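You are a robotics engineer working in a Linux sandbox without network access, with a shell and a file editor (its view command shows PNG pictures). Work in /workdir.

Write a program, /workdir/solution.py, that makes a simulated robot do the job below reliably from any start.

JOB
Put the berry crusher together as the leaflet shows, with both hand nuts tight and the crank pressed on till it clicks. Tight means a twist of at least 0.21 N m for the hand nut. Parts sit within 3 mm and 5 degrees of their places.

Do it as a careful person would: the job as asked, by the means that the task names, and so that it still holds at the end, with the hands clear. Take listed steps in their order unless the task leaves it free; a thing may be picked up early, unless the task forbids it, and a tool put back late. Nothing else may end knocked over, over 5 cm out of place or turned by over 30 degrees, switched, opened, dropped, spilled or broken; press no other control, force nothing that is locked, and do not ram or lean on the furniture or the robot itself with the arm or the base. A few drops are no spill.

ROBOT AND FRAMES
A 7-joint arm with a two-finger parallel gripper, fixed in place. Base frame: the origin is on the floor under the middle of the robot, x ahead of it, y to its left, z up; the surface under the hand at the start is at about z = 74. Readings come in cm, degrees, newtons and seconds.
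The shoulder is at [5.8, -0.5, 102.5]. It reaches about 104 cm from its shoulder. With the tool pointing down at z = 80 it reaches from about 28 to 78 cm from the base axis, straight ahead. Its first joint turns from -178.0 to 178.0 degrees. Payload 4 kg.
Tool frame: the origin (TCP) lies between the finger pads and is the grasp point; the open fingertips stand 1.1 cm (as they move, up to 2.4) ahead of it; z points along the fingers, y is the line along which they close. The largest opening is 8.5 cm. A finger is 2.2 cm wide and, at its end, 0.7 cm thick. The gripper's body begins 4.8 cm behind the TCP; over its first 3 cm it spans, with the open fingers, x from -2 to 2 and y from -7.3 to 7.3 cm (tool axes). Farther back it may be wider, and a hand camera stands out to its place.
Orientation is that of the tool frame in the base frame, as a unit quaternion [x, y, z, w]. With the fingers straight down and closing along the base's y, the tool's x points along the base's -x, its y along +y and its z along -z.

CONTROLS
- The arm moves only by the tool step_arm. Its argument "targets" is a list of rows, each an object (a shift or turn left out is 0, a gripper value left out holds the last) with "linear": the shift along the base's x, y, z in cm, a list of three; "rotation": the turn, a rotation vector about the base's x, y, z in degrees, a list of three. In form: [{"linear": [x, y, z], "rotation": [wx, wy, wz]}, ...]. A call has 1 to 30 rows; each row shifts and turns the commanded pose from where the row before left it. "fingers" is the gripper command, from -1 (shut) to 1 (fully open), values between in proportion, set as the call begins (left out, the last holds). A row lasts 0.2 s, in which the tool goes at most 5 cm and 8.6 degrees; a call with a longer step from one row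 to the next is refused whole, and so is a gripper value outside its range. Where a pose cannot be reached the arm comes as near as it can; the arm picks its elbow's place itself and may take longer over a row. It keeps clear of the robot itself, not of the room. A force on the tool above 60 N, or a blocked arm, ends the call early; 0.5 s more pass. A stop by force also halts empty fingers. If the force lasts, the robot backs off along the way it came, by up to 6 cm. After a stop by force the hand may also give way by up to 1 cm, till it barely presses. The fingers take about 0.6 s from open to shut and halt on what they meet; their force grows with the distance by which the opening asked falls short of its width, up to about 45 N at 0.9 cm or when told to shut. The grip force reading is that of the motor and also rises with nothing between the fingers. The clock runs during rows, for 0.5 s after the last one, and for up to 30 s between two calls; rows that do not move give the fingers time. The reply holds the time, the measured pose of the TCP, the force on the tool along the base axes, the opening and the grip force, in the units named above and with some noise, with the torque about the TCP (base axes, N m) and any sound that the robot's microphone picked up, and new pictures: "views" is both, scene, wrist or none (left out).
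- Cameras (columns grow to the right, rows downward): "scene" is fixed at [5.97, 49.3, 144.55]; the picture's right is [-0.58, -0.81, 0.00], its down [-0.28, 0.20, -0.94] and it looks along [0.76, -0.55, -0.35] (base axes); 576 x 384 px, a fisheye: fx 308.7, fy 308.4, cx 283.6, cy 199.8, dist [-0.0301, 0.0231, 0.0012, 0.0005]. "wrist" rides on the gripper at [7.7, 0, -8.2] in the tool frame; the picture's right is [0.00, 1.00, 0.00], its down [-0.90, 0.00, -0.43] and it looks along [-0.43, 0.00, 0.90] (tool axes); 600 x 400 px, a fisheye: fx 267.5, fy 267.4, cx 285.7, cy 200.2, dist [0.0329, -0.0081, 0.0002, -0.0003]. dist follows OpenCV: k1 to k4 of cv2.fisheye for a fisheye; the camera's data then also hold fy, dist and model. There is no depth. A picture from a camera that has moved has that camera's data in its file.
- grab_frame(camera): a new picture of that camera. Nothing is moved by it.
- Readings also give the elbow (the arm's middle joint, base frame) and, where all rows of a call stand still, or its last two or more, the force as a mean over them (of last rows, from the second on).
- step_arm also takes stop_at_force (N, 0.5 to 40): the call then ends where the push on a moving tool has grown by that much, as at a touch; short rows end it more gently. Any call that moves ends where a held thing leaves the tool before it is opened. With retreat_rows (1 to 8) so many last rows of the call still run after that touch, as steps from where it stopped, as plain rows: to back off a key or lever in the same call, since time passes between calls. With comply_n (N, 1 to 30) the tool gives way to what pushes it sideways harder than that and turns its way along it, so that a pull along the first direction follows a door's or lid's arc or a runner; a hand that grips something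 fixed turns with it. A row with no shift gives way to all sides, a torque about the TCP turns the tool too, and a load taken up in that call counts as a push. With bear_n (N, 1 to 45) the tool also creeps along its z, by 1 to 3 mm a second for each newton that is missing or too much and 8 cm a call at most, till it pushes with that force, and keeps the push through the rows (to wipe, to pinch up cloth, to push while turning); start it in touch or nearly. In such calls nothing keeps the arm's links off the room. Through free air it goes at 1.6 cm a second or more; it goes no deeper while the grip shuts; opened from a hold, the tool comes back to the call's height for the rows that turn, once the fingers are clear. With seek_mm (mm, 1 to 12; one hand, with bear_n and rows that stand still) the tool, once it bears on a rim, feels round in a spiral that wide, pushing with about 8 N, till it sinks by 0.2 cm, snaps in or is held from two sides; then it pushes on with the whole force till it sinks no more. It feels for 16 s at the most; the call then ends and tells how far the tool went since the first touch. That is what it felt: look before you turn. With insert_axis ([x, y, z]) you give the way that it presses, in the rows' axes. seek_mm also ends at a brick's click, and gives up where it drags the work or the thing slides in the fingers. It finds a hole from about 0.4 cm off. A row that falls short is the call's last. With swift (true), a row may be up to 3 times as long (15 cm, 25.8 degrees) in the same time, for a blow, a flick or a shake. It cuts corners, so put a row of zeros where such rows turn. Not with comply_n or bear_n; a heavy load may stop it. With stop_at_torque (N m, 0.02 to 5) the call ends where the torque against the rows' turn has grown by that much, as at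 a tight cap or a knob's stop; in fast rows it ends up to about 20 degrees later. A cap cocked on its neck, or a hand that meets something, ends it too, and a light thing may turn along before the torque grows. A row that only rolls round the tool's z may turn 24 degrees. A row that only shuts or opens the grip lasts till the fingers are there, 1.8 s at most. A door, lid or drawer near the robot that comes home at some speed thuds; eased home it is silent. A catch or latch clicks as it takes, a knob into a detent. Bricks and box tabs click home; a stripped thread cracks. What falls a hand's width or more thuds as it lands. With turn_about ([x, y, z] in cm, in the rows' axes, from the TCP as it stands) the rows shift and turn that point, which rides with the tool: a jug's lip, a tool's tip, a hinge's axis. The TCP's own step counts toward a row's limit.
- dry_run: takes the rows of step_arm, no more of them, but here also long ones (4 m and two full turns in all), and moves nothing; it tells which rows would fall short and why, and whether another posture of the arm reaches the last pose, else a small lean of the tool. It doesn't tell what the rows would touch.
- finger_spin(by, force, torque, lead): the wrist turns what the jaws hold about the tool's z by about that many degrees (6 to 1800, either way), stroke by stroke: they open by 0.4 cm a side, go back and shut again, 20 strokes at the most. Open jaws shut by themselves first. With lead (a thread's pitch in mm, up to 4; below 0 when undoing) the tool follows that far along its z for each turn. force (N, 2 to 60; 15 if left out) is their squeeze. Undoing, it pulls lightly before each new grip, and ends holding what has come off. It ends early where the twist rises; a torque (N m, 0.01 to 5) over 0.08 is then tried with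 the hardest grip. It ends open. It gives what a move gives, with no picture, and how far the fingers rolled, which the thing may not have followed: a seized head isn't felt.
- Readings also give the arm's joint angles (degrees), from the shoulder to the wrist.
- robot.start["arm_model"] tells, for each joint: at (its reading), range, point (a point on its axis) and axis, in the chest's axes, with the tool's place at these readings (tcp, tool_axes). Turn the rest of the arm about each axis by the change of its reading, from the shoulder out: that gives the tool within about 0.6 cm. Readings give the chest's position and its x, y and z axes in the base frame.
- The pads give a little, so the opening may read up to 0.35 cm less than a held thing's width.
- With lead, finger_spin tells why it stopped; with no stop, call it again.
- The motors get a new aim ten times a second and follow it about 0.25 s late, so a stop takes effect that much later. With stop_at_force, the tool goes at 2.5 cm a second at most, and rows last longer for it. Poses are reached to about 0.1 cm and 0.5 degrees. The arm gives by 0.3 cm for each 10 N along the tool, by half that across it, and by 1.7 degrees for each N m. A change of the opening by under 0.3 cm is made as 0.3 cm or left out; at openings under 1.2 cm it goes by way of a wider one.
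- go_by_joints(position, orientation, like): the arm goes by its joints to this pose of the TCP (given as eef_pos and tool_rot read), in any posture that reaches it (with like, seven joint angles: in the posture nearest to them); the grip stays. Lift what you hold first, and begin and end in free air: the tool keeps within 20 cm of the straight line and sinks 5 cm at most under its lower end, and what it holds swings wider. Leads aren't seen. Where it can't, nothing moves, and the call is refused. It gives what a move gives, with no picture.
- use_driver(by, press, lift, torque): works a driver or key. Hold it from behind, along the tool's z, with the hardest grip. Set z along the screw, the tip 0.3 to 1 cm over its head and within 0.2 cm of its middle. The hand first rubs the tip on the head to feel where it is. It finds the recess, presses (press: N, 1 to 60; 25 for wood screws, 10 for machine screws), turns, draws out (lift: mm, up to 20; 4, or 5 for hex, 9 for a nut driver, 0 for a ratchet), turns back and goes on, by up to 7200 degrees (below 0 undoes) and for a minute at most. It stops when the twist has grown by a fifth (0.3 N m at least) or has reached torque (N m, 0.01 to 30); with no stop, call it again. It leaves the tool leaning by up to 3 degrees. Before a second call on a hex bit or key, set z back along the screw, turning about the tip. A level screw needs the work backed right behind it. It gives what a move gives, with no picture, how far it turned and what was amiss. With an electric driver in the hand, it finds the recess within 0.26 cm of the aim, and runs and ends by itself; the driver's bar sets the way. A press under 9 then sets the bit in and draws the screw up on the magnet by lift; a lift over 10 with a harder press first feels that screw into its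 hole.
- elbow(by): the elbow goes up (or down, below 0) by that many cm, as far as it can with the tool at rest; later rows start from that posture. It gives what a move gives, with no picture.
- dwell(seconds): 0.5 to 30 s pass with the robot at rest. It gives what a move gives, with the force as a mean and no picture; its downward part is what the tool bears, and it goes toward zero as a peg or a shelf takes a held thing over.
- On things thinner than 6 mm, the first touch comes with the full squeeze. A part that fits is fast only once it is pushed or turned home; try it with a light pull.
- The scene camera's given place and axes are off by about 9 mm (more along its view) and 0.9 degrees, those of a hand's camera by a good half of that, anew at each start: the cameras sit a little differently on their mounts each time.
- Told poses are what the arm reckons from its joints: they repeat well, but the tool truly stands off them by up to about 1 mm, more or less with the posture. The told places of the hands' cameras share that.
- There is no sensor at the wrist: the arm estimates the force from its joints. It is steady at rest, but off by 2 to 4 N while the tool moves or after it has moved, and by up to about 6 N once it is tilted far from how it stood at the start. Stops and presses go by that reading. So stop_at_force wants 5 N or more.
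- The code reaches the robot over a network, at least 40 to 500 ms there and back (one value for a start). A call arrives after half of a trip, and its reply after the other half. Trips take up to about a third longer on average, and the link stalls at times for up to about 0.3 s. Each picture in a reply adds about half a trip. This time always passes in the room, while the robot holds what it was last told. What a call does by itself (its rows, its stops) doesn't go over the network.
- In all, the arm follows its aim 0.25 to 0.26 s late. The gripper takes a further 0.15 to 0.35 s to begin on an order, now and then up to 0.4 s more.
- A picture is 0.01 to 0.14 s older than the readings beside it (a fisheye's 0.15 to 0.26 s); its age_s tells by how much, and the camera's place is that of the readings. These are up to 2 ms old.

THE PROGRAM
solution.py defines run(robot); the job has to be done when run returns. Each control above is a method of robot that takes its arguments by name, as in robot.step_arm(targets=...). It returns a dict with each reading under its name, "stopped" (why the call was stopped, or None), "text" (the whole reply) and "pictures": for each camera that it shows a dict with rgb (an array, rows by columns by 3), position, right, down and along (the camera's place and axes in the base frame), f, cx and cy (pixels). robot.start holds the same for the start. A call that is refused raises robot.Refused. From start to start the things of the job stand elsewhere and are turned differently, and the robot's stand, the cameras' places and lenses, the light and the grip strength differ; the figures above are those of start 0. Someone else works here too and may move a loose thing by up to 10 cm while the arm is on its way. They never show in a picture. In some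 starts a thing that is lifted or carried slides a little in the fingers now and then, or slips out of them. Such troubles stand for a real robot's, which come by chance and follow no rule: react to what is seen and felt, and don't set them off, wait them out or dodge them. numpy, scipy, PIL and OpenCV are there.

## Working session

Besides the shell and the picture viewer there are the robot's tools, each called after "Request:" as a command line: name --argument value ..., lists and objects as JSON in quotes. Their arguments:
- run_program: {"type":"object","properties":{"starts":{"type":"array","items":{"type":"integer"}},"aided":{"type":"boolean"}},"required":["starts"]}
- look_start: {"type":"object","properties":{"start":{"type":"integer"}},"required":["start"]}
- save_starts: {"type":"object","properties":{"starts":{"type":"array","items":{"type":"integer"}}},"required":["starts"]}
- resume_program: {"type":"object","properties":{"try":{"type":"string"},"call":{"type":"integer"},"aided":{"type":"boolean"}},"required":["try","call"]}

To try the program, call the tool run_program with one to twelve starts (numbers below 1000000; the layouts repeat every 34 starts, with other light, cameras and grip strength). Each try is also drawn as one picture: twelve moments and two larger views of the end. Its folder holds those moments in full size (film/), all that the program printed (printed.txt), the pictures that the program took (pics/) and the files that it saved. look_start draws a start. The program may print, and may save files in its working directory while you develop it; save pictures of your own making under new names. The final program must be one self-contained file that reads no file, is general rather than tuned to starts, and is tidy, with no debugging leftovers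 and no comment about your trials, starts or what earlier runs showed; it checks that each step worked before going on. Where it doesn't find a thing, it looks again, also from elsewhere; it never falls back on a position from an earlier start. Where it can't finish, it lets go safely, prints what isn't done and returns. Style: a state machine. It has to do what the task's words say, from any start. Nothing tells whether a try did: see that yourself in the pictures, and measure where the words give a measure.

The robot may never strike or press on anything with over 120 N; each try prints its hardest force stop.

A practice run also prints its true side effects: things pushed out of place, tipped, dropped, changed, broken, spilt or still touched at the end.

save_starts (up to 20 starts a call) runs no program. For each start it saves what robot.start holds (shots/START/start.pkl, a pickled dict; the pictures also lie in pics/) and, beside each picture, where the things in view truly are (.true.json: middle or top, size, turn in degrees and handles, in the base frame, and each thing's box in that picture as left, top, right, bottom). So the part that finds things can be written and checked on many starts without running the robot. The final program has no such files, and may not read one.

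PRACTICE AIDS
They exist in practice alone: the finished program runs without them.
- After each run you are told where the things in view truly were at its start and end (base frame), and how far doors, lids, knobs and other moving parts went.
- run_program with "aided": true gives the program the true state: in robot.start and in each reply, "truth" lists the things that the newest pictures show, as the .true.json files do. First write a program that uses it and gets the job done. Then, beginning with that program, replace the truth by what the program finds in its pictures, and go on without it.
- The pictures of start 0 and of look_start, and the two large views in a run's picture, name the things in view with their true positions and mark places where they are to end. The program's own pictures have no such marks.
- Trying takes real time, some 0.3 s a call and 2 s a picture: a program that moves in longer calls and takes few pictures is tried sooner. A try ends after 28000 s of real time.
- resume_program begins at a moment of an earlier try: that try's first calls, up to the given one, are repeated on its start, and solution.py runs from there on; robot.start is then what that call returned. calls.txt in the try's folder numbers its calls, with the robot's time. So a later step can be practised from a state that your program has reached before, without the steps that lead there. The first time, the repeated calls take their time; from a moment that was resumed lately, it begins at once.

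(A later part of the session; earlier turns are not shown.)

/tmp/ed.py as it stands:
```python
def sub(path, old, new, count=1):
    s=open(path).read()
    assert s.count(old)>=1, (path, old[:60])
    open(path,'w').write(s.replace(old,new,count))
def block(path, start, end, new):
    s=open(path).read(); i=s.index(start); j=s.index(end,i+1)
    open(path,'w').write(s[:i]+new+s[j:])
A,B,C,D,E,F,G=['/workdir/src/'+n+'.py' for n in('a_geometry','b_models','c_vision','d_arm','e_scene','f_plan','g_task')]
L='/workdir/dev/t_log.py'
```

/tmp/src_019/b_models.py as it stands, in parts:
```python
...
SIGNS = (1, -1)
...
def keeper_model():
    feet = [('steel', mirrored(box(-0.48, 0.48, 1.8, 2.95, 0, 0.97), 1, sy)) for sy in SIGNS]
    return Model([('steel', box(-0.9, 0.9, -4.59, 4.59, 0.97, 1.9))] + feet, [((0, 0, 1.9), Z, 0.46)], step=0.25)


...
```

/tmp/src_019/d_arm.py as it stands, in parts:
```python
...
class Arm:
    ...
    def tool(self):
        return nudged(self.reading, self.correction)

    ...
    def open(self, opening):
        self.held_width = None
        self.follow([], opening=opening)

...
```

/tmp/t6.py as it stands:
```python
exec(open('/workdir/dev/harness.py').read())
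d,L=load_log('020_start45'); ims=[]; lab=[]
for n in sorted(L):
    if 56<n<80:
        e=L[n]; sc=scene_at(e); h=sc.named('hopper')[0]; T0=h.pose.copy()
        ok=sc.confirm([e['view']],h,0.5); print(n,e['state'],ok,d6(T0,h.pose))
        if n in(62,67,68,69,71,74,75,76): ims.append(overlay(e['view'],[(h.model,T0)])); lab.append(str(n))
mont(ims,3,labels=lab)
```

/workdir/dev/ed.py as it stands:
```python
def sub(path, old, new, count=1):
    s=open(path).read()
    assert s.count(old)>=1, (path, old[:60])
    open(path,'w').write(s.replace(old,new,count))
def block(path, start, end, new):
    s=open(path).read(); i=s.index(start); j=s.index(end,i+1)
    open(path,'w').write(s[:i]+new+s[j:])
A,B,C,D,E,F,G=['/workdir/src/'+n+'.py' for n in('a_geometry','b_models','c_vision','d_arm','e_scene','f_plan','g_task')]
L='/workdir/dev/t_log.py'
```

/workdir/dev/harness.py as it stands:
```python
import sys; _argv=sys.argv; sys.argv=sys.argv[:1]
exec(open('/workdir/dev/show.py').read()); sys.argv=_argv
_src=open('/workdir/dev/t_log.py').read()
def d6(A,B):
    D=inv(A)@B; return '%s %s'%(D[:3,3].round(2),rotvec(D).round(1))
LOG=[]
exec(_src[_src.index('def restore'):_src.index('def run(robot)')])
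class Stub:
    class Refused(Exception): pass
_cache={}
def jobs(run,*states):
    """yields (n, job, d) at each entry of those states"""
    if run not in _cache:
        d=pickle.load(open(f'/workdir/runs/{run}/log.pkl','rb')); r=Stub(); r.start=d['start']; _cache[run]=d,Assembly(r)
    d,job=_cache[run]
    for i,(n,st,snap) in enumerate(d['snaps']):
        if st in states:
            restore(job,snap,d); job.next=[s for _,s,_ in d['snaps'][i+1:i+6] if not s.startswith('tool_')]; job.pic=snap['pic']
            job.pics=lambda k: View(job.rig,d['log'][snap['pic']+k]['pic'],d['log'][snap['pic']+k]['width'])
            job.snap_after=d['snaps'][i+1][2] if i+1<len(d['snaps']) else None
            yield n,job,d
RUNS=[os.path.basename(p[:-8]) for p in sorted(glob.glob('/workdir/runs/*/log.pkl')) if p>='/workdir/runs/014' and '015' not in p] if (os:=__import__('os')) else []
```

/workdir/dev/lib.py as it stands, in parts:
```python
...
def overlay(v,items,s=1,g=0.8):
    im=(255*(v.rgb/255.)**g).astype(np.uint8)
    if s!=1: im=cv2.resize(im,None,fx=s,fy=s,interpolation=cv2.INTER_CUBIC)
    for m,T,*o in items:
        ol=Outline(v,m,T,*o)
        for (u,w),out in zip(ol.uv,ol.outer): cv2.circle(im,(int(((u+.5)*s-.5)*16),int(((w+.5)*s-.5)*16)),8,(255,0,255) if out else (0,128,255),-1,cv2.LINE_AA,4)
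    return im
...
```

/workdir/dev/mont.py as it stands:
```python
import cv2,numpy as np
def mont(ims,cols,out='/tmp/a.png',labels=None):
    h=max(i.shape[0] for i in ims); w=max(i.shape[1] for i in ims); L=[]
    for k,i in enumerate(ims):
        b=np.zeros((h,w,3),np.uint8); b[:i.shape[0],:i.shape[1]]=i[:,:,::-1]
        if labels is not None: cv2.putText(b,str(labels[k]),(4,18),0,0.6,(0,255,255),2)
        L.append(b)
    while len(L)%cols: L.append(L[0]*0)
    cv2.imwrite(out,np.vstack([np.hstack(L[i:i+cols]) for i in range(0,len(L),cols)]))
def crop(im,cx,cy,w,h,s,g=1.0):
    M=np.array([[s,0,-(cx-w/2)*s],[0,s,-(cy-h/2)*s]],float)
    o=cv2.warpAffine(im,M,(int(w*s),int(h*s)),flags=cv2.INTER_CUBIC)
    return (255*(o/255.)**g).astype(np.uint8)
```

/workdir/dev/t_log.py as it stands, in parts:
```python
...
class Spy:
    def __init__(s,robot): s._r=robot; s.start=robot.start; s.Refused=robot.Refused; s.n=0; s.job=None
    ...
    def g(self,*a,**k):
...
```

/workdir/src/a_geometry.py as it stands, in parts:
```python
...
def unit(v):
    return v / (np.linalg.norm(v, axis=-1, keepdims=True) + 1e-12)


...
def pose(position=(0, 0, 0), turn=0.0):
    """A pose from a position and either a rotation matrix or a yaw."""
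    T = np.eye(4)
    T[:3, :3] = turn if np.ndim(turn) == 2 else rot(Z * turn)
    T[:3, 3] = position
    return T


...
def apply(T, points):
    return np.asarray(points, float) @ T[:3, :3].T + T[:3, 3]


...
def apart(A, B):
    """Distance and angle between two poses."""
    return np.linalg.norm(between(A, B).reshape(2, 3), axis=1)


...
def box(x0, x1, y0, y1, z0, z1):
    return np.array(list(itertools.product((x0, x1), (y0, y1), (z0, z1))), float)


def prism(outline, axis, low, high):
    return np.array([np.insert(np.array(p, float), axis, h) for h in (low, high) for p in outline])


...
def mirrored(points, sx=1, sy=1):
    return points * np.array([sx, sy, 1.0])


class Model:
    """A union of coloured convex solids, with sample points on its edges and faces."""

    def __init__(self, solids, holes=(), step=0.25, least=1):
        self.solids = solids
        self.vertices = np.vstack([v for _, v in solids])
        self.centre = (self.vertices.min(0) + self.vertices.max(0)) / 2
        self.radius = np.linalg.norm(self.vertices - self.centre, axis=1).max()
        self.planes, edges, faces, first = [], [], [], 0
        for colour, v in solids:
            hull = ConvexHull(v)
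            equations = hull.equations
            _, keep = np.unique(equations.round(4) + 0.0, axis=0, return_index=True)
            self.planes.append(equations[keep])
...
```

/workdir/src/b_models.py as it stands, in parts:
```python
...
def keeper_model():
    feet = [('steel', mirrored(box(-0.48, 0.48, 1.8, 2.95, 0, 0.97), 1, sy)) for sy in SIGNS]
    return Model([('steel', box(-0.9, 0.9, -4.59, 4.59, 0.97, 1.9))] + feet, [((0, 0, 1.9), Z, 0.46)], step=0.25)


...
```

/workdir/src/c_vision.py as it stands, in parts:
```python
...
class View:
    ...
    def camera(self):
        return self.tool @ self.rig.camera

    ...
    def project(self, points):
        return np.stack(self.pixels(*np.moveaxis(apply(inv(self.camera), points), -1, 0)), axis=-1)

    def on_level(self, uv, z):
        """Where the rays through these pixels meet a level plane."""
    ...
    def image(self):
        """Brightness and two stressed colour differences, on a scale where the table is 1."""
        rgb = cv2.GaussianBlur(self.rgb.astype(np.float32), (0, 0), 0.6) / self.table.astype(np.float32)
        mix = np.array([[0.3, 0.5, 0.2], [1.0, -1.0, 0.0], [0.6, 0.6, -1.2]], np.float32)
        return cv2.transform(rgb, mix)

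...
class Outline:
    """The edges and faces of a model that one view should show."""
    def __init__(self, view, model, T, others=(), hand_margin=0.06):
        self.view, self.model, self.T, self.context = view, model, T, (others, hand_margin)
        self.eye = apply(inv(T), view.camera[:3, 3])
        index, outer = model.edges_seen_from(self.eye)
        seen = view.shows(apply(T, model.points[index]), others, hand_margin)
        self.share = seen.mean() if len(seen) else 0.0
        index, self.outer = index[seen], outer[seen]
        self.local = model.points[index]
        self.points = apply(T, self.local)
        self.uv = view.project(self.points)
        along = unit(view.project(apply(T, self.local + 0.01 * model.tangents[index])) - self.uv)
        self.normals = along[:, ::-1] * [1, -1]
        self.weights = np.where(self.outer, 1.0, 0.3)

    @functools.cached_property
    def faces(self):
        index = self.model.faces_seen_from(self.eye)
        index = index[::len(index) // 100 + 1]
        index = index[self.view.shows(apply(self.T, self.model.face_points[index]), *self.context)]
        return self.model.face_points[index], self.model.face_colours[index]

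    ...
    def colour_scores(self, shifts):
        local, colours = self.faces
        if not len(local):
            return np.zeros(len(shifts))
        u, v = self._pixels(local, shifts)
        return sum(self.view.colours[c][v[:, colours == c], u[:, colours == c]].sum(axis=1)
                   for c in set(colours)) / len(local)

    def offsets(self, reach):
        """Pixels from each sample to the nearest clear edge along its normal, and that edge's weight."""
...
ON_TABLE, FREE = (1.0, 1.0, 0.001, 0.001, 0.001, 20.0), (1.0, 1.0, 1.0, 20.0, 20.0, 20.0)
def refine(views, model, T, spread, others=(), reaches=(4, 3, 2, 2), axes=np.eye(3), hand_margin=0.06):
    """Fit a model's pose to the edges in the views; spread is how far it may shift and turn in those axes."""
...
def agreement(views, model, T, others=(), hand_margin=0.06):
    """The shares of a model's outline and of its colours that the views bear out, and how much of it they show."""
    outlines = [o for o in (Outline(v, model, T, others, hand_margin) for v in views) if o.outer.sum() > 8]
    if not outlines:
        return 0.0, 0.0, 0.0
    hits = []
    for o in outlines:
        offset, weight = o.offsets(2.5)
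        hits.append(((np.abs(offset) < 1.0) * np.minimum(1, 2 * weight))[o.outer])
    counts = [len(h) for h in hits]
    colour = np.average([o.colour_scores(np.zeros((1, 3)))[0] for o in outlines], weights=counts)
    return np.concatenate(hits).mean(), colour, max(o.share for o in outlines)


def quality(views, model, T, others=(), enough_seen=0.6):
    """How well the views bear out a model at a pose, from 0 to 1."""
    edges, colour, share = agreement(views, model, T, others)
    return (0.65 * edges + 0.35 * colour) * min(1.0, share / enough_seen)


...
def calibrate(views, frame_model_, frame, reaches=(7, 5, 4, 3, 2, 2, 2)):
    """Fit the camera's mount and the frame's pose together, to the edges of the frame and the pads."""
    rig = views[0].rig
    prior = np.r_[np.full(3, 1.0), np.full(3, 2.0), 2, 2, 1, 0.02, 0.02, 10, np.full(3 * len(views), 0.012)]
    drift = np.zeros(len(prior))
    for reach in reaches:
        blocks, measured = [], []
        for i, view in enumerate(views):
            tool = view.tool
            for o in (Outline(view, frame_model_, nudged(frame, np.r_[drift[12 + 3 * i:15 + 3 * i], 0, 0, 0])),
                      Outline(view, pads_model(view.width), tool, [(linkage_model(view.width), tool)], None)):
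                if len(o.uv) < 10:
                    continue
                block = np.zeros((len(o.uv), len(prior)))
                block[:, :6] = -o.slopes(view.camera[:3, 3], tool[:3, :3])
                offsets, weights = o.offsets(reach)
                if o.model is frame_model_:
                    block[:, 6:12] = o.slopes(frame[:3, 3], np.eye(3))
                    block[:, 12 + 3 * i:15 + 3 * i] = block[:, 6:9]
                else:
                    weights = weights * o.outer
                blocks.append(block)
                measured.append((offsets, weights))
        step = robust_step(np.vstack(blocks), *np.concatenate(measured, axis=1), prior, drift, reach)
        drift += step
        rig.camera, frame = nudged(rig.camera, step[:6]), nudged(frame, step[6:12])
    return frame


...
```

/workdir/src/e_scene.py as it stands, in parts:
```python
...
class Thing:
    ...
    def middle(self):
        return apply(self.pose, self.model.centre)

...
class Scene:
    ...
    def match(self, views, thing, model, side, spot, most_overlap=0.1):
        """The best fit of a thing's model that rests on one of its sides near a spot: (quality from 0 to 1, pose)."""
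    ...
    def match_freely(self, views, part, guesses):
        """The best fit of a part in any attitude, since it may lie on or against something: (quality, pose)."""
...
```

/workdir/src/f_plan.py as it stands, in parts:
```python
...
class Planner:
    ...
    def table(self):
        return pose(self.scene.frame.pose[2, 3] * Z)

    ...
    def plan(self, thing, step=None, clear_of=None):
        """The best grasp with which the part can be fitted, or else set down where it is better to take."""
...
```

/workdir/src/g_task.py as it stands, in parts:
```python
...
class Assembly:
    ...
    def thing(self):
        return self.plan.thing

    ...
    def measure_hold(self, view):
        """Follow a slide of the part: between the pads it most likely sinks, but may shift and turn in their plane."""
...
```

View /tmp/a.png

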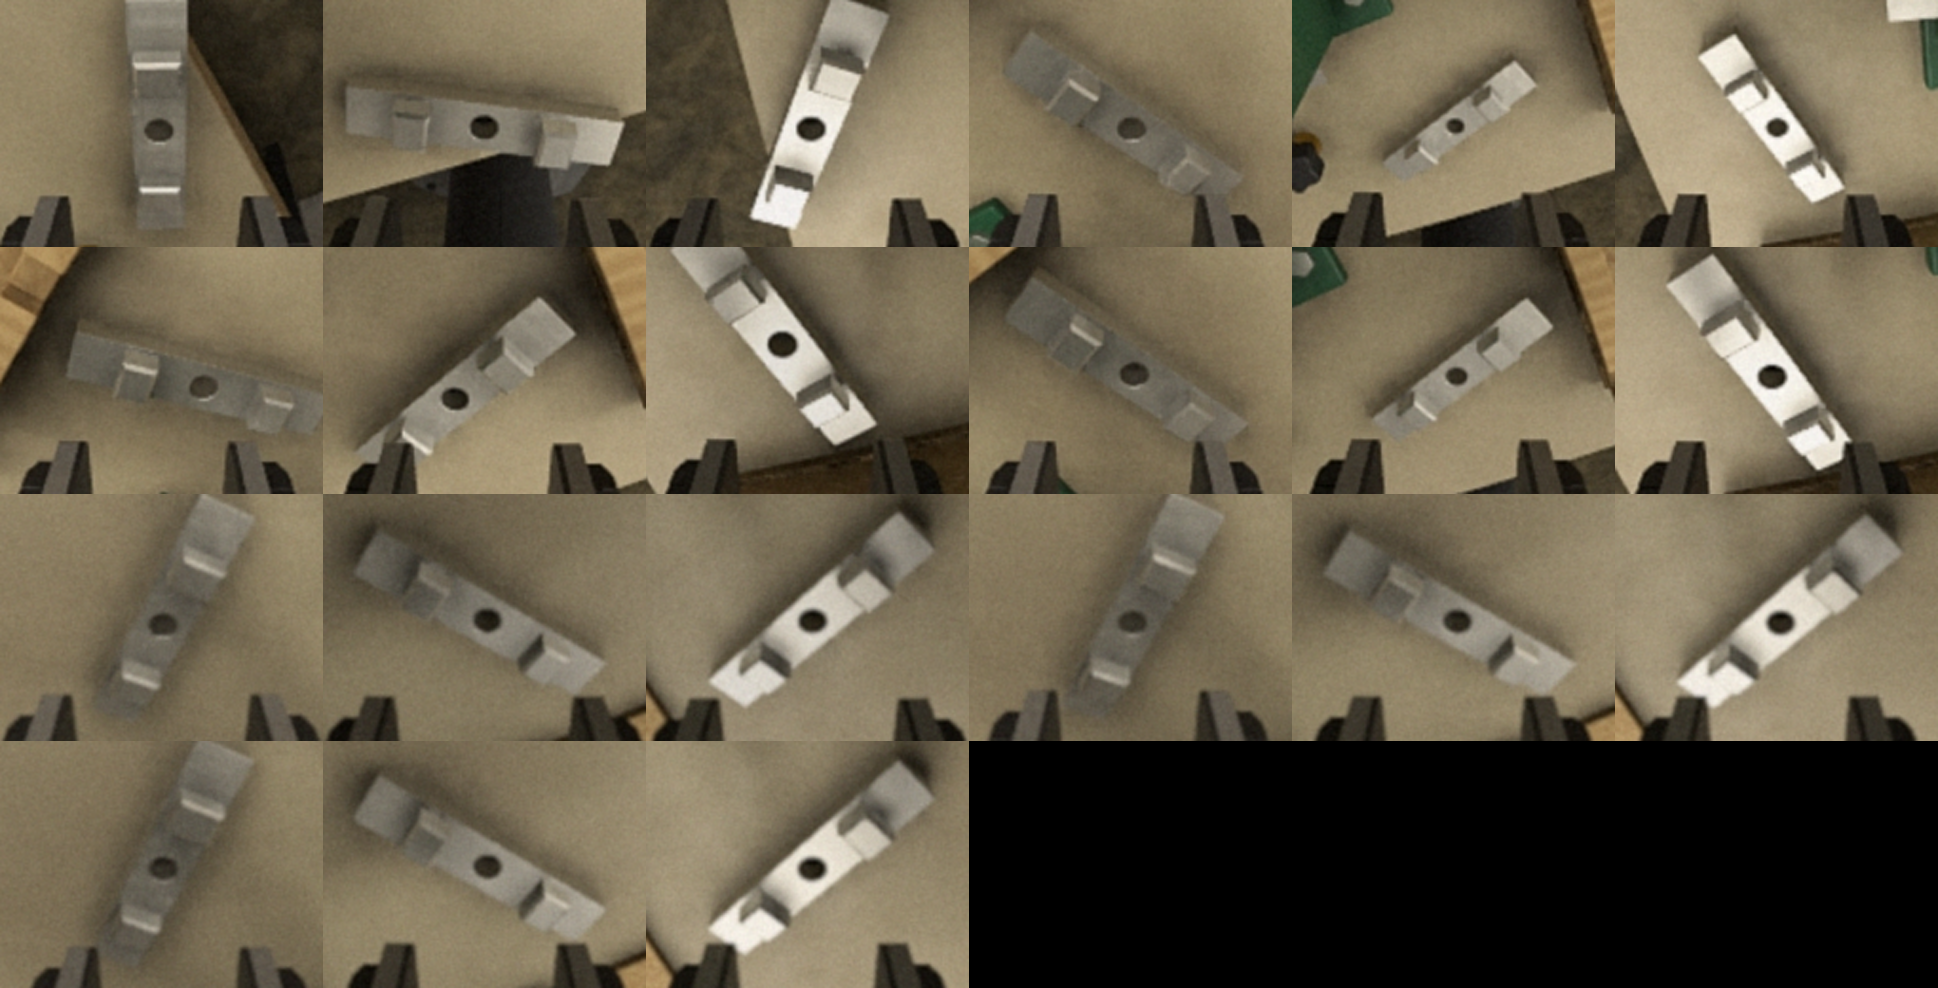

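```bash
cd /workdir && cp -r src /tmp/src_021 && cat > /tmp/e1.py <<'E'
exec(open('/workdir/dev/ed.py').read())
sub(A,'''    def __init__(self, solids, holes=(), step=0.25, least=1):
        self.solids = solids
''','''    def __init__(self, solids, holes=(), step=0.25, least=1, polished=False):
        self.solids, self.polished = solids, polished
''')
sub(B,'''    return Model([('steel', box(-0.9, 0.9, -4.59, 4.59, 0.97, 1.9))] + feet, [((0, 0, 1.9), Z, 0.46)], step=0.25)''',
'''    holes = [((0, 0, 1.9), Z, 0.46), ((0, 0, 0.97), -Z, 0.46)]
    return Model([('steel', box(-0.9, 0.9, -4.59, 4.59, 0.97, 1.9))] + feet, holes, step=0.25, polished=True)''')
sub(C,'''        index, self.outer = index[seen], outer[seen]
        self.local = model.points[index]
''','''        index, self.clear = index[seen], outer[seen] * 1.0
        self.local = model.points[index]
        if model.polished:
            one_lit = self._lit(self.local, model.n1[index]) != self._lit(self.local, model.n2[index])
            self.clear = np.where(one_lit, 1.0, 0.3 * self.clear)
''')
sub(C,'''        self.weights = np.where(self.outer, 1.0, 0.3)
''','''        self.weights = np.maximum(self.clear, 0.3)

    def _lit(self, points, normals):
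        """Which polished faces show their own colour; the others face away or mirror the table."""
        towards = unit(self.eye - points)
        facing = np.sum(towards * normals, axis=1, keepdims=True)
        return (facing[:, 0] > 0) & ((2 * facing * normals - towards) @ self.T[2, :3] > 0)
''')
sub(C,'''        index = index[::len(index) // 100 + 1]
''','''        if self.model.polished:
            index = index[self._lit(self.model.face_points[index], self.model.face_normals[index])]
        index = index[::len(index) // 100 + 1]
''')
block(C,'''    outlines = [o for o in (Outline(v, model, T, others, hand_margin) for v in views) if o.outer.sum() > 8]''','''def quality(''','''    outlines = [o for o in (Outline(v, model, T, others, hand_margin) for v in views) if o.clear.sum() > 8]
    if not outlines:
        return 0.0, 0.0, 0.0
    hits, counts = 0.0, [o.clear.sum() for o in outlines]
    for o in outlines:
        offset, weight = o.offsets(2.5)
        hits += ((np.abs(offset) < 1.0) * np.minimum(1, 2 * weight / o.weights)) @ o.clear
    colour = np.average([o.colour_scores(np.zeros((1, 3)))[0] for o in outlines], weights=counts)
    return hits / sum(counts), colour, max(o.share for o in outlines)


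''')
sub(C,'weights = weights * o.outer','weights = weights * o.clear')
E
python3 /tmp/e1.py; grep -n "outer" src/*.py dev/lib.py | head -20; cat build.sh; ./build.sh dev/t_log.py; cat dev/lib.py | head -40
cat > /tmp/t2.py <<'E'
exec(open('/workdir/dev/harness.py').read())
import time
ims=[]
for run in ['021_start52','021_start48']:
 for n,job,d in jobs(run,'examine'):
    t=job.lost; sc=job.scene
    if t.name!='keeper' or n>230: continue
    views=[]; k=1
    while job.pic+k<len(d['log']) and d['log'][job.pic+k]['state']=='examine': views.append(job.pics(k)); k+=1
    others=sc.others(t,near=t.middle,within=10)
    spot=np.r_[t.middle[:2],job.table_z]
    level=[sc.match(views,t,t.model,side,spot) for side in t.sides]
    q,T=sc.match_freely(views,t,[t.pose]+[T for f,T in level if f>0])
    print(run,n,[(s.pose[2,:3].round(0).tolist(),np.round(agreement(views,t.model,T,others)[:2],2).tolist()) for s,(q,T) in zip(t.sides,level) if T is not None],'free',np.round(agreement(views,t.model,T,others)[:2],2),T[2,:3],(apply(T,t.model.vertices)[:,2].min()-job.table_z).round(2))
E
python3 /tmp/t2.py
```

```text
src/a_geometry.py:64:    """T shifted by d[:3] and turned by d[3:] about its own origin, in the outer axes."""
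src/a_geometry.py:73:    """T turned in the outer axes about a point of its own."""
src/a_geometry.py:138:        self._keep_outer_edges(np.array(edges))
src/a_geometry.py:142:        outer = ~self.contains(points + 0.02 * normals)
src/a_geometry.py:143:        self.face_points, self.face_normals = points[outer], normals[outer]
src/a_geometry.py:144:        self.face_colours = np.array([f[2] for f in faces])[outer]
src/a_geometry.py:154:    def _keep_outer_edges(self, edges):
src/c_vision.py:155:        index, outer = model.edges_seen_from(self.eye)
src/c_vision.py:158:        index, self.clear = index[seen], outer[seen] * 1.0
dev/lib.py:16:        for (u,w),out in zip(ol.uv,ol.outer): cv2.circle(im,(int(((u+.5)*s-.5)*16),int(((w+.5)*s-.5)*16)),8,(255,0,255) if out else (0,128,255),-1,cv2.LINE_AA,4)
#!/bin/bash
# build.sh [extra dev file ...]: solution.py from src/ (+ dev tails)
cd /workdir; cat src/*.py "$@" > solution.py; python3 -m py_compile solution.py
import glob,pickle,sys,json,time
sys.path.insert(0,'/workdir/dev')
for _f in sorted(glob.glob('/workdir/src/*.py')): exec(compile(open(_f).read(),_f,'exec'))
from mont import *
np.set_printoptions(suppress=True,precision=3,linewidth=180)
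def load_survey(path):
    d=pickle.load(open(path+'/survey.pkl','rb'))
    rig=Rig.__new__(Rig); rig.told=d['told']; rig.camera=d['camera'].copy(); rig.table_z=74.; rig.table_colour=None
    views=[(n,View(rig,p,w)) for n,p,w,r in d['log']]
    return d,rig,views
def overlay(v,items,s=1,g=0.8):
    im=(255*(v.rgb/255.)**g).astype(np.uint8)
    if s!=1: im=cv2.resize(im,None,fx=s,fy=s,interpolation=cv2.INTER_CUBIC)
    for m,T,*o in items:
        ol=Outline(v,m,T,*o)
        for (u,w),out in zip(ol.uv,ol.outer): cv2.circle(im,(int(((u+.5)*s-.5)*16),int(((w+.5)*s-.5)*16)),8,(255,0,255) if out else (0,128,255),-1,cv2.LINE_AA,4)
    return im
def truth_of(s):
    th={}
    for c in ('scene','wrist'):
        for t in json.load(open(f'/workdir/shots/{s%34}/pics/000_{c}.true.json'))['things']: th[(t['name'],tuple(t['centre']))]=t
    return list(th.values())
def true_items(s):
    """(name, model, pose) from saved truth"""
    global _M
    if '_M' not in globals(): _M=dict(b=bearing_model(),k=keeper_model(),n=nut_model(),h=hopper_model(),c=cradle_model(),r=rest_model(),s=stand_model(),bo=board_model(),cr=crank_model(),d=roller_model('steel',10.15),i=roller_model('black',8.15))
    out=[]
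    for t in truth_of(s):
        c=np.array(t['centre']); y=t['yaw']; n=t['name']; f=np.r_[c[:2],74]
        if n=='brass bearing': out.append(('bearing',_M['b'],pose(f,y)))
        if n=='keeper bar': out.append(('keeper',_M['k'],pose(f,y)))
        if n=='hand nut': out.append(('nut',_M['n'],pose(f,y)))
        if n=='red hopper': out.append(('hopper',_M['h'],pose(f,y+90)))
        if n=='splash board': out.append(('board',_M['bo'],pose(f+[0,0,.8],y+90)))
        if n=='black idle roller': out.append(('idle',_M['i'],pose(c,y)))
        if n=='long drive roller': out.append(('drive',_M['d'],pose(c,y)@pose([0,1,0])))
        if n=='roller cradle': out.append(('cradle',_M['c'],pose(f,y+90)))
        if n=='board stand': out.append(('stand',_M['s'],pose(f,y)))
        if n=='crank rest': out.append(('rest',_M['r'],pose(f,y+90)@pose([0,0.42,0])))
    return out
021_start52 180 [([0.0, 0.0, 1.0], [0.34, 0.71]), ([0.0, 1.0, 0.0], [0.22, 0.25]), ([1.0, 0.0, 0.0], [0.32, 0.87]), ([0.0, 0.0, -1.0], [0.52, 0.93])] free [0.71 0.95] [-0.002 -0.003 -1.   ] 0.16Traceback (most recent call last):
  File "/tmp/t2.py", line 14, in <module>
    print(run,n,[(s.pose[2,:3].round(0).tolist(),np.round(agreement(views,t.model,T,others)[:2],2).tolist()) for s,(q,T) in zip(t.sides,level) if T is not None],'free',np.round(agreement(views,t.model,T,others)[:2],2),T[2,:3],(apply(T,t.model.vertices)[:,2].min()-job.table_z).round(2))
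                                                                                                                                                                                 ~~~~~~~~~^^^^^^^^^^^^^^^^^^^^^^^^
  File "/workdir/src/c_vision.py", line 258, in agreement
    outlines = [o for o in (Outline(v, model, T, others, hand_margin) for v in views) if o.clear.sum() > 8]
                           ^^^^^^^^^^^^^^^^^^^^^^^^^^^^^^^^^^^^^^^^^^^^^^^^^^^^^^^^^^
  File "/workdir/src/c_vision.py", line 258, in <genexpr>
    outlines = [o for o in (Outline(v, model, T, others, hand_margin) for v in views) if o.clear.sum() > 8]
                            ~~~~~~~^^^^^^^^^^^^^^^^^^^^^^^^^^^^^^^^^^
  File "/workdir/src/c_vision.py", line 154, in __init__
    self.eye = apply(inv(T), view.camera[:3, 3])
                     ~~~^^^
  File "/workdir/src/a_geometry.py", line 44, in inv
    return pose(-T[:3, :3].T @ T[:3, 3], T[:3, :3].T)
                 ~^^^^^^^^
TypeError: 'NoneType' object is not subscriptable
```

```bash
cd /workdir && sed -i 's/zip(ol.uv,ol.outer)/zip(ol.uv,ol.clear>0.5)/' dev/lib.py && cat > /tmp/t5.py <<'E'
exec(open('/workdir/dev/harness.py').read())
def km(hw=0.9,hl=4.59,zb=0.97,fx=0.48,y0=1.8,y1=2.95,zf=0.0,r=0.46):
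    feet = [('steel', mirrored(box(-fx, fx, y0, y1, zf, zb), 1, sy)) for sy in SIGNS]
    return Model([('steel', box(-hw, hw, -hl, hl, zb, 1.9))] + feet, [((0, 0, 1.9), Z, r), ((0, 0, zb), -Z, r)], step=0.25, polished=True)
sets=[]
import copy
for run in ['021_start52','021_start48']:
 for n,job,d in jobs(run,'examine'):
    t=job.lost; sc=job.scene
    if t.name!='keeper' or n>230 or n==162: continue
    views=[job.pics(k) for k in (1,2,3)]
    spot=np.r_[t.middle[:2],job.table_z]
    q,T=sc.match(views,t,t.model,t.sides[3],spot); sets.append((views,T))
def score(p):
    m=km(**p); tot=[]
    for i,(views,T) in enumerate(sets):
        T=refine(views,m,T,ON_TABLE,reaches=(3,2)); s=w=0
        for v in views:
            o=Outline(v,m,T); off,wt=o.offsets(2.5); s+=(np.exp(-(off/0.8)**2)*np.minimum(1,2*wt/o.weights))@(o.clear>0.5); w+=(o.clear>0.5).sum()
        tot.append(s/w)
    return np.mean(tot)
p=dict(hw=0.9,hl=4.59,zb=0.97,fx=0.48,y0=1.8,y1=2.95,zf=0.0,r=0.46); best=score(p); print(best)
for step in(0.08,0.04,0.02):
  for rep in range(2):
    for k in p:
        for s in(1,-1):
            while True:
                q=dict(p); q[k]+=s*step; sc_=score(q)
                if sc_>best: best,p=sc_,q
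                else: break
  print(round(best,3),{k:round(v,2) for k,v in p.items()})
m=km(**p); ims=[]
for views,T in (sets[0],sets[3]):
    T=refine(views,m,T,ON_TABLE,reaches=(3,2))
    for v in views:
        uv=(v.project(apply(T,m.centre))*4).astype(int); im=overlay(v,[(m,T)],4); ims.append(im[max(0,uv[1]-250):uv[1]+250,uv[0]-300:uv[0]+300])
mont(ims,3)
E
python3 /tmp/t5.py
```

```text
0.41340406642971206
0.464 {'hw': 0.9, 'hl': 4.67, 'zb': 1.13, 'fx': 0.48, 'y0': 1.88, 'y1': 2.95, 'zf': 0.0, 'r': 0.46}
0.505 {'hw': 0.94, 'hl': 4.71, 'zb': 1.17, 'fx': 0.48, 'y0': 1.92, 'y1': 2.99, 'zf': -0.04, 'r': 0.46}
0.514 {'hw': 0.92, 'hl': 4.71, 'zb': 1.17, 'fx': 0.46, 'y0': 1.9, 'y1': 2.99, 'zf': -0.04, 'r': 0.46}
```

View /tmp/a.png

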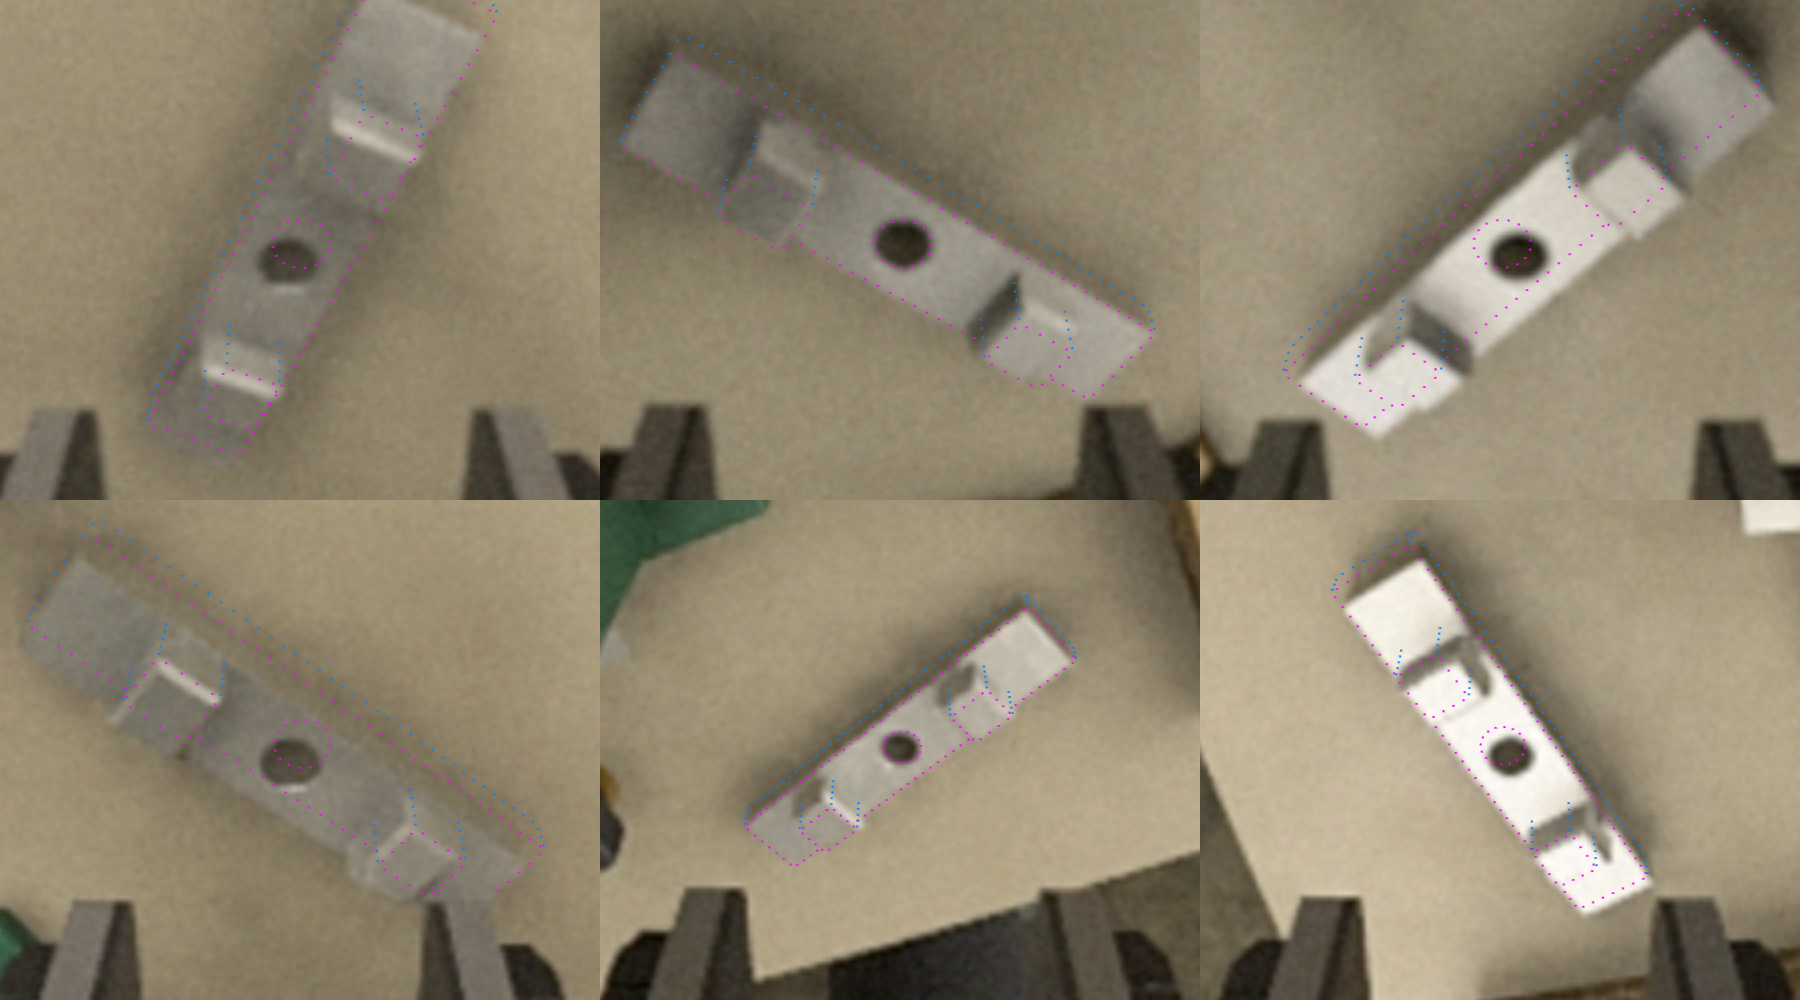

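```bash
cd /workdir && python3 - <<'E'
s=open('/tmp/t5.py').read()
s=s[:s.index('def score')]+'''
for views,T in sets:
    A_=np.zeros((3,3)); b=np.zeros(3); rays=[]
    for v in views:
        uv=v.project(apply(T,(0,0,0.97))); g=cv2.GaussianBlur(v.image[...,0],(0,0),2.5); u0,v0=uv.astype(int)
        w=g[v0-12:v0+13,u0-12:u0+13]; j,i=np.unravel_index(w.argmin(),w.shape); u0+=i-12; v0+=j-12
        w=v.image[v0-11:v0+12,u0-11:u0+12,0]; thr=(w.min()+np.percentile(w,60))/2; n_,lab=cv2.connectedComponents((w<thr).astype(np.uint8)); jj,ii=np.nonzero(lab==lab[11,11]); c=np.array([ii.mean()+u0-11,jj.mean()+v0-11])
        e=v.camera[:3,3]; r=unit(v.on_level(c,75)-e); P=np.eye(3)-np.outer(r,r); A_+=P; b+=P@e; rays.append((P,e))
    p=np.linalg.solve(A_,b); print('hole z over table %.2f'%(p[2]-views[0].rig.table_z),'table %.2f'%views[0].rig.table_z,[round(float(np.linalg.norm(P@(p-e))),2) for P,e in rays], (p-apply(T,(0,0,.97))).round(2))
'''
open('/tmp/t6.py','w').write(s)
E
python3 /tmp/t6.py; python3 -c "
import json
for t in json.load(open('/workdir/shots/0/pics/000_scene.true.json'))['things']+json.load(open('/workdir/shots/0/pics/000_wrist.true.json'))['things']:
    if 'keeper' in t['name']: print(t)
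"
```

```text
hole z over table 1.07 table 74.01 [0.03, 0.02, 0.02] [ 0.11 -0.04  0.14]
hole z over table 1.05 table 74.01 [0.06, 0.04, 0.03] [ 0.08 -0.02  0.12]
hole z over table 1.06 table 74.01 [0.09, 0.02, 0.07] [ 0.05 -0.07  0.13]
hole z over table 1.12 table 74.05 [0.02, 0.02, 0.03] [ 0.1  -0.03  0.19]
hole z over table 1.13 table 74.05 [0.04, 0.03, 0.05] [0.11 0.01 0.2 ]
hole z over table 1.13 table 74.05 [0.02, 0.02, 0.04] [ 0.12 -0.03  0.2 ]
{'name': 'keeper bar', 'centre': [70.0, -15.5, 74.9], 'size': [1.8, 9.2, 1.9], 'yaw': 179.0, 'tilt': 0, 'foot_top_z': [74.0, 75.9]}
{'name': 'keeper bar', 'centre': [56.5, 21.9, 74.9], 'size': [1.8, 9.2, 1.9], 'yaw': -174.0, 'tilt': 0, 'foot_top_z': [74.0, 75.9], 'box': [241, 353, 273, 376]}
{'name': 'keeper bar', 'centre': [70.0, -15.5, 74.9], 'size': [1.8, 9.2, 1.9], 'yaw': 179.0, 'tilt': 0, 'foot_top_z': [74.0, 75.9], 'box': [330, 262, 373, 277]}
{'name': 'keeper bar', 'centre': [56.5, 21.9, 74.9], 'size': [1.8, 9.2, 1.9], 'yaw': -174.0, 'tilt': 0, 'foot_top_z': [74.0, 75.9], 'box': [512, 196, 543, 210]}
```

```bash
cd /workdir && sed -i 's/0, 0.97), 1, sy)) for sy in SIGNS\]/0, 0.8), 1, sy)) for sy in SIGNS]/; s/((0, 0, 0.97), -Z, 0.46)/((0, 0, 0.8), -Z, 0.46)/; s/box(-0.9, 0.9, -4.59, 4.59, 0.97, 1.9)/box(-0.9, 0.9, -4.59, 4.59, 0.8, 1.9)/' src/b_models.py && grep -n -A4 "def keeper_model" src/b_models.py && python3 - <<'E'
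s=open('/tmp/t5.py').read()
s=s.replace('zb=0.97','zb=0.8').replace("r=0.46):","r=0.46,c=0.1):").replace("box(-fx, fx, y0, y1, zf, zb)","prism([(y0+c,zf),(y1-c,zf),(y1,zf+c),(y1,zb),(y0,zb),(y0,zf+c)],0,-fx,fx)").replace("zf=0.0,r=0.46); best","zf=0.0,r=0.46,c=0.1); best").replace("q[k]+=s*step;","q[k]+=s*step; q['c']=max(q['c'],0.01);")
open('/tmp/t5.py','w').write(s)
E
python3 /tmp/t5.py
```

```text
48:def keeper_model():
49-    feet = [('steel', mirrored(box(-0.48, 0.48, 1.8, 2.95, 0, 0.8), 1, sy)) for sy in SIGNS]
50-    holes = [((0, 0, 1.9), Z, 0.46), ((0, 0, 0.8), -Z, 0.46)]
51-    return Model([('steel', box(-0.9, 0.9, -4.59, 4.59, 0.8, 1.9))] + feet, holes, step=0.25, polished=True)
52-
0.5672506329422938
0.628 {'hw': 0.9, 'hl': 4.59, 'zb': 0.72, 'fx': 0.72, 'y0': 1.88, 'y1': 2.95, 'zf': 0.0, 'r': 0.46, 'c': 0.1}
0.661 {'hw': 0.9, 'hl': 4.55, 'zb': 0.76, 'fx': 0.68, 'y0': 1.88, 'y1': 2.95, 'zf': -0.04, 'r': 0.46, 'c': 0.1}
0.663 {'hw': 0.9, 'hl': 4.55, 'zb': 0.76, 'fx': 0.68, 'y0': 1.88, 'y1': 2.95, 'zf': -0.04, 'r': 0.44, 'c': 0.1}
```

View /tmp/a.png

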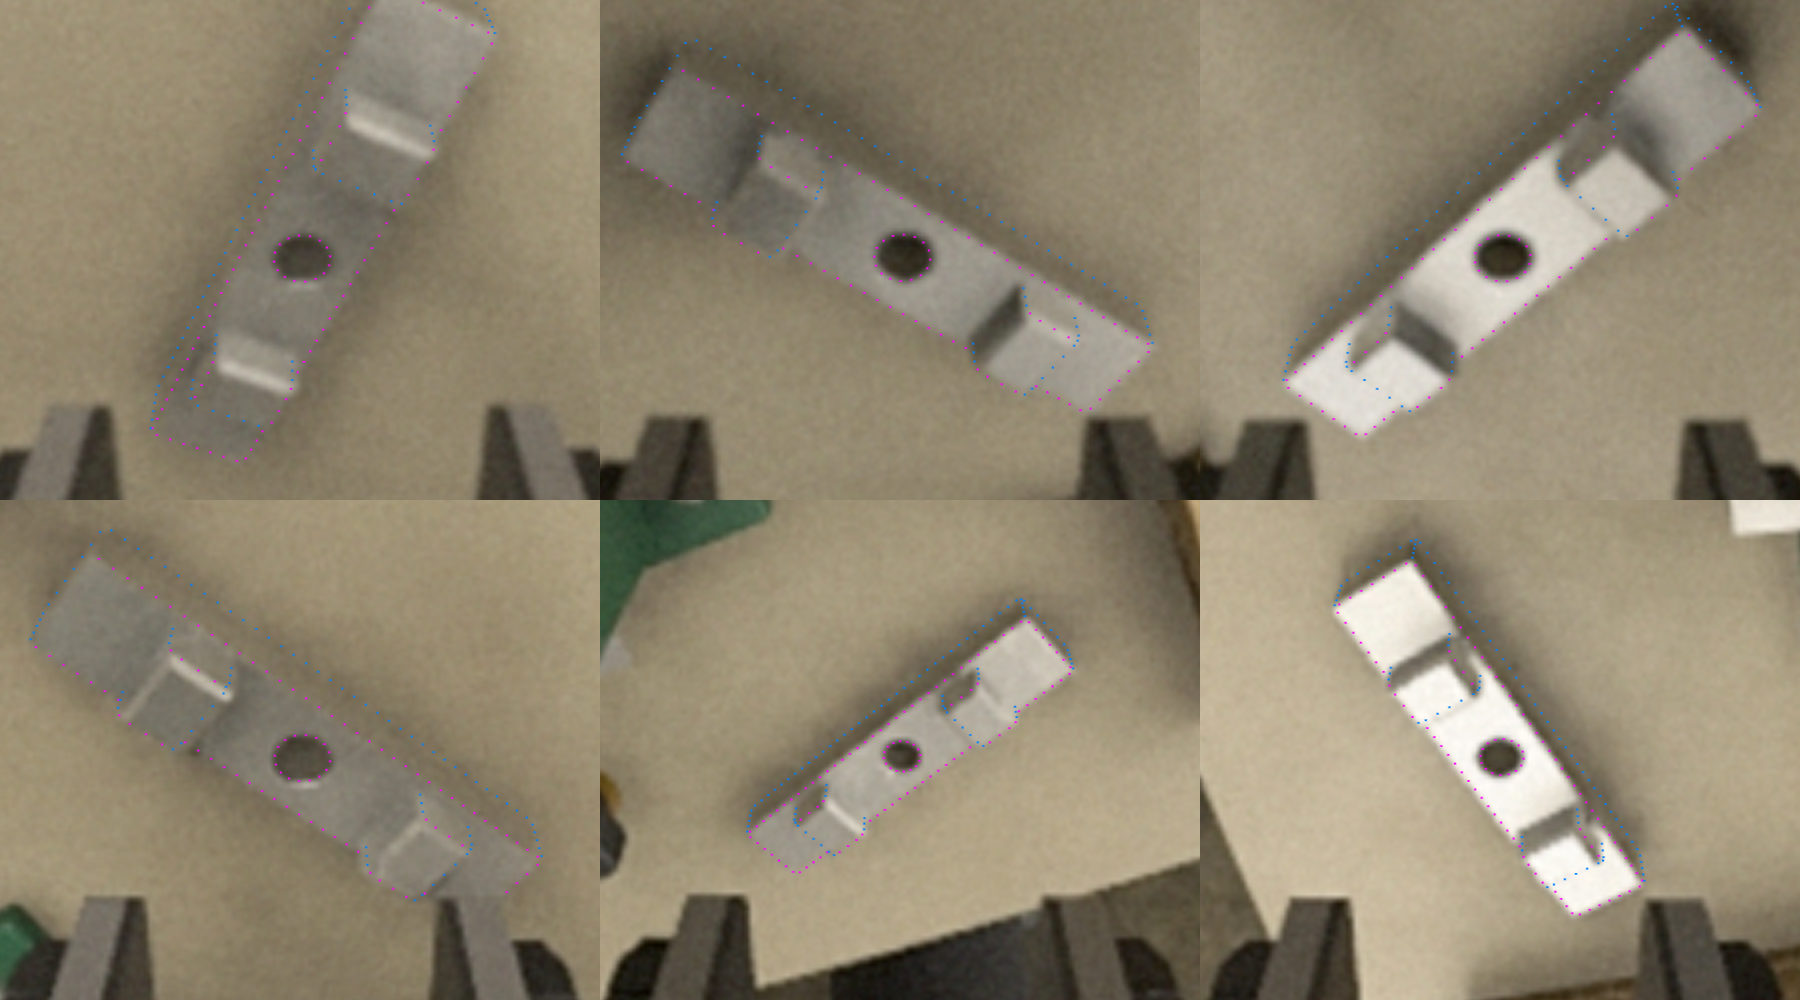

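```bash
cd /workdir && sed -i 's/box(-0.48, 0.48, 1.8, 2.95, 0, 0.8)/box(-0.7, 0.7, 1.85, 2.9, 0, 0.8)/' src/b_models.py && cat > /tmp/t2.py <<'E'
exec(open('/workdir/dev/harness.py').read())
import time
ims=[]
ag=lambda T: None if T is None else np.round(agreement(views,t.model,T,others)[:2],2).tolist()
for run in ['021_start52','021_start48']:
 for n,job,d in jobs(run,'examine'):
    t=job.lost; sc=job.scene
    if t.name!='keeper' or n>230: continue
    views=[job.pics(k) for k in (1,2,3)]
    others=sc.others(t,near=t.middle,within=10)
    spot=np.r_[t.middle[:2],job.table_z]
    level=[sc.match(views,t,t.model,side,spot) for side in t.sides]
    q,T=sc.match_freely(views,t,[t.pose]+[T for f,T in level if f>0])
    print(run,n,[ag(T) for s,(q,T) in zip(t.sides,level)],'free',ag(T),T is not None and (T[2,:3],(apply(T,t.model.vertices)[:,2].min()-job.table_z).round(2)))
E
python3 /tmp/t2.py & 
cat > /tmp/t7.py <<'E'
exec(open('/workdir/dev/harness.py').read())
ims=[]
for run in RUNS:
 try:
  for n,job,d in jobs(run,'align'):
    if job.thing.name!='keeper': continue
    v=job.arm.view; G=job.in_hand; job.measure_hold(v); H=job.in_hand; m=job.thing.model; c=m.centre
    print(run,n,job.plan.final,'was',np.round(agreement([v],m,v.tool@G),2),'' if apart(G,H).max()<1e-3 else ('SLID',v.tool[:3,:3]@(apply(H,c)-apply(G,c)),apart(G,H)[1].round(1),np.round(agreement([v],m,v.tool@H),2)))
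    if not job.plan.final: ims.append(overlay(v,[(m,v.tool@G)],2)[200:800,270:870])
 except Exception as e: print(run,'err',repr(e)[:80])
mont(ims,3)
E
python3 /tmp/t7.py > /tmp/t7.out; wait; cat /tmp/t7.out
```

```text
021_start52 180 [[0.32, 0.72], [0.25, 0.28], [0.39, 0.85], [0.79, 0.96]] free [0.8, 0.96] (array([-0.008, -0.002, -1.   ]), np.float64(-0.02))
021_start52 192 [[0.39, 0.73], [0.21, 0.2], [0.33, 0.88], [0.76, 0.96]] free [0.7, 0.96] (array([ 0.008,  0.001, -1.   ]), np.float64(-0.04))
021_start52 207 [[0.35, 0.78], [0.27, 0.24], [0.4, 0.87], [0.71, 0.95]] free [0.71, 0.95] (array([-0.001, -0.003, -1.   ]), np.float64(0.01))
021_start48 162 [[0.37, 0.73], [0.29, 0.3], [0.34, 0.89], [0.69, 0.96]] free [0.71, 0.96] (array([-0.005, -0.   , -1.   ]), np.float64(0.06))
021_start48 183 [[0.47, 0.78], [0.26, 0.42], [0.44, 0.86], [0.84, 0.96]] free [0.84, 0.98] (array([-0.017,  0.001, -1.   ]), np.float64(0.03))
021_start48 206 [[0.41, 0.78], [0.27, 0.16], [0.43, 0.86], [0.73, 0.94]] free [0.78, 0.95] (array([ 0.002,  0.006, -1.   ]), np.float64(0.04))
021_start48 221 [[0.39, 0.79], [0.24, 0.48], [0.39, 0.88], [0.69, 0.96]] free [0.78, 0.98] (array([ 0.011,  0.003, -1.   ]), np.float64(0.07))
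014_start9 105 True was [0.91 0.92 0.81] 
014_start9 115 True was [0.84 0.93 0.8 ] 
016_start1 171 True was [0.93 0.85 0.75] 
016_start5 129 True was [0.76 0.95 0.81] 
016_start5 143 True was [0.79 0.86 0.81] ('SLID', array([-0.001, -0.   ,  0.051]), np.float64(0.0), array([0.88, 0.86, 0.81]))
017_start47 130 True was [0.88 0.93 0.81] 
017_start47 141 True was [0.9  0.92 0.81] 
019_start37 136 True was [0.8  0.89 0.78] 
019_start37 168 True was [0.53 0.93 0.79] ('SLID', array([ 0.068,  0.015, -0.036]), np.float64(0.5), array([0.85, 0.95, 0.79]))
019_start38 112 True was [0.88 0.93 0.78] 
019_start38 124 True was [0.87 0.89 0.77] 
019_start41 114 True was [0.76 0.88 0.79] ('SLID', array([-0.001,  0.003,  0.103]), np.float64(0.0), array([0.9 , 0.88, 0.79]))
019_start41 125 True was [0.72 0.84 0.79] ('SLID', array([-0.002, -0.001,  0.103]), np.float64(0.0), array([0.86, 0.86, 0.79]))
019_start44 199 True was [0.89 0.9  0.8 ] 
019_start44 210 True was [0.86 0.9  0.8 ] 
019_start46 124 True was [0.89 0.89 0.78] 
019_start46 135 True was [0.84 0.91 0.76] 
019_start59 116 True was [0.89 0.95 0.79] 
019_start59 127 True was [0.88 0.94 0.8 ] 
019_start60 110 True was [0.93 0.96 0.8 ] 
019_start60 121 True was [0.76 0.94 0.8 ] ('SLID', array([0.002, 0.004, 0.085]), np.float64(0.0), array([0.85, 0.96, 0.8 ]))
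021_start48 149 True was [0.88 0.94 0.79] 
021_start48 174 False was [0.34 0.98 1.  ] ('SLID', array([-0.   ,  0.001, -0.362]), np.float64(0.0), array([0.66, 0.98, 1.  ]))
021_start48 175 False was [0.48 1.   1.  ] ('SLID', array([-0.289,  0.763,  0.739]), np.float64(9.8), array([0.75, 0.96, 1.  ]))
021_start48 195 False was [0.58 0.79 1.  ] ('SLID', array([-0.003, -0.001, -0.452]), np.float64(0.0), array([0.78, 0.94, 1.  ]))
021_start48 197 False was [0.38 1.   1.  ] ('SLID', array([-0.283,  0.839,  0.747]), np.float64(10.6), array([0.79, 1.  , 1.  ]))
021_start48 233 False was [0.35 0.53 0.8 ] 
021_start49 128 True was [0.82 0.96 0.79] 
021_start49 139 True was [0.85 0.94 0.78] 
021_start51 146 True was [0.82 0.96 0.81] 
021_start51 158 True was [0.82 0.95 0.81] 
021_start52 165 True was [0.65 0.95 0.81] ('SLID', array([ 0.002, -0.003,  0.039]), np.float64(0.0), array([0.75, 0.96, 0.8 ]))
021_start52 220 False was [0.57 0.71 0.91] 
021_start52 233 False was [0.66 0.89 0.58] ('SLID', array([-0.132, -0.135,  0.2  ]), np.float64(0.9), array([0.97, 0.89, 0.58]))
021_start52 245 True was [0.74 0.94 0.8 ] 
021_start53 125 True was [0.86 0.88 0.79] 
021_start53 136 True was [0.86 0.88 0.79] 
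021_start78 128 True was [0.8  0.93 0.79] ('SLID', array([ 0.002, -0.001,  0.094]), np.float64(0.0), array([0.89, 0.94, 0.79]))
021_start78 139 True was [0.83 0.91 0.78] 
```

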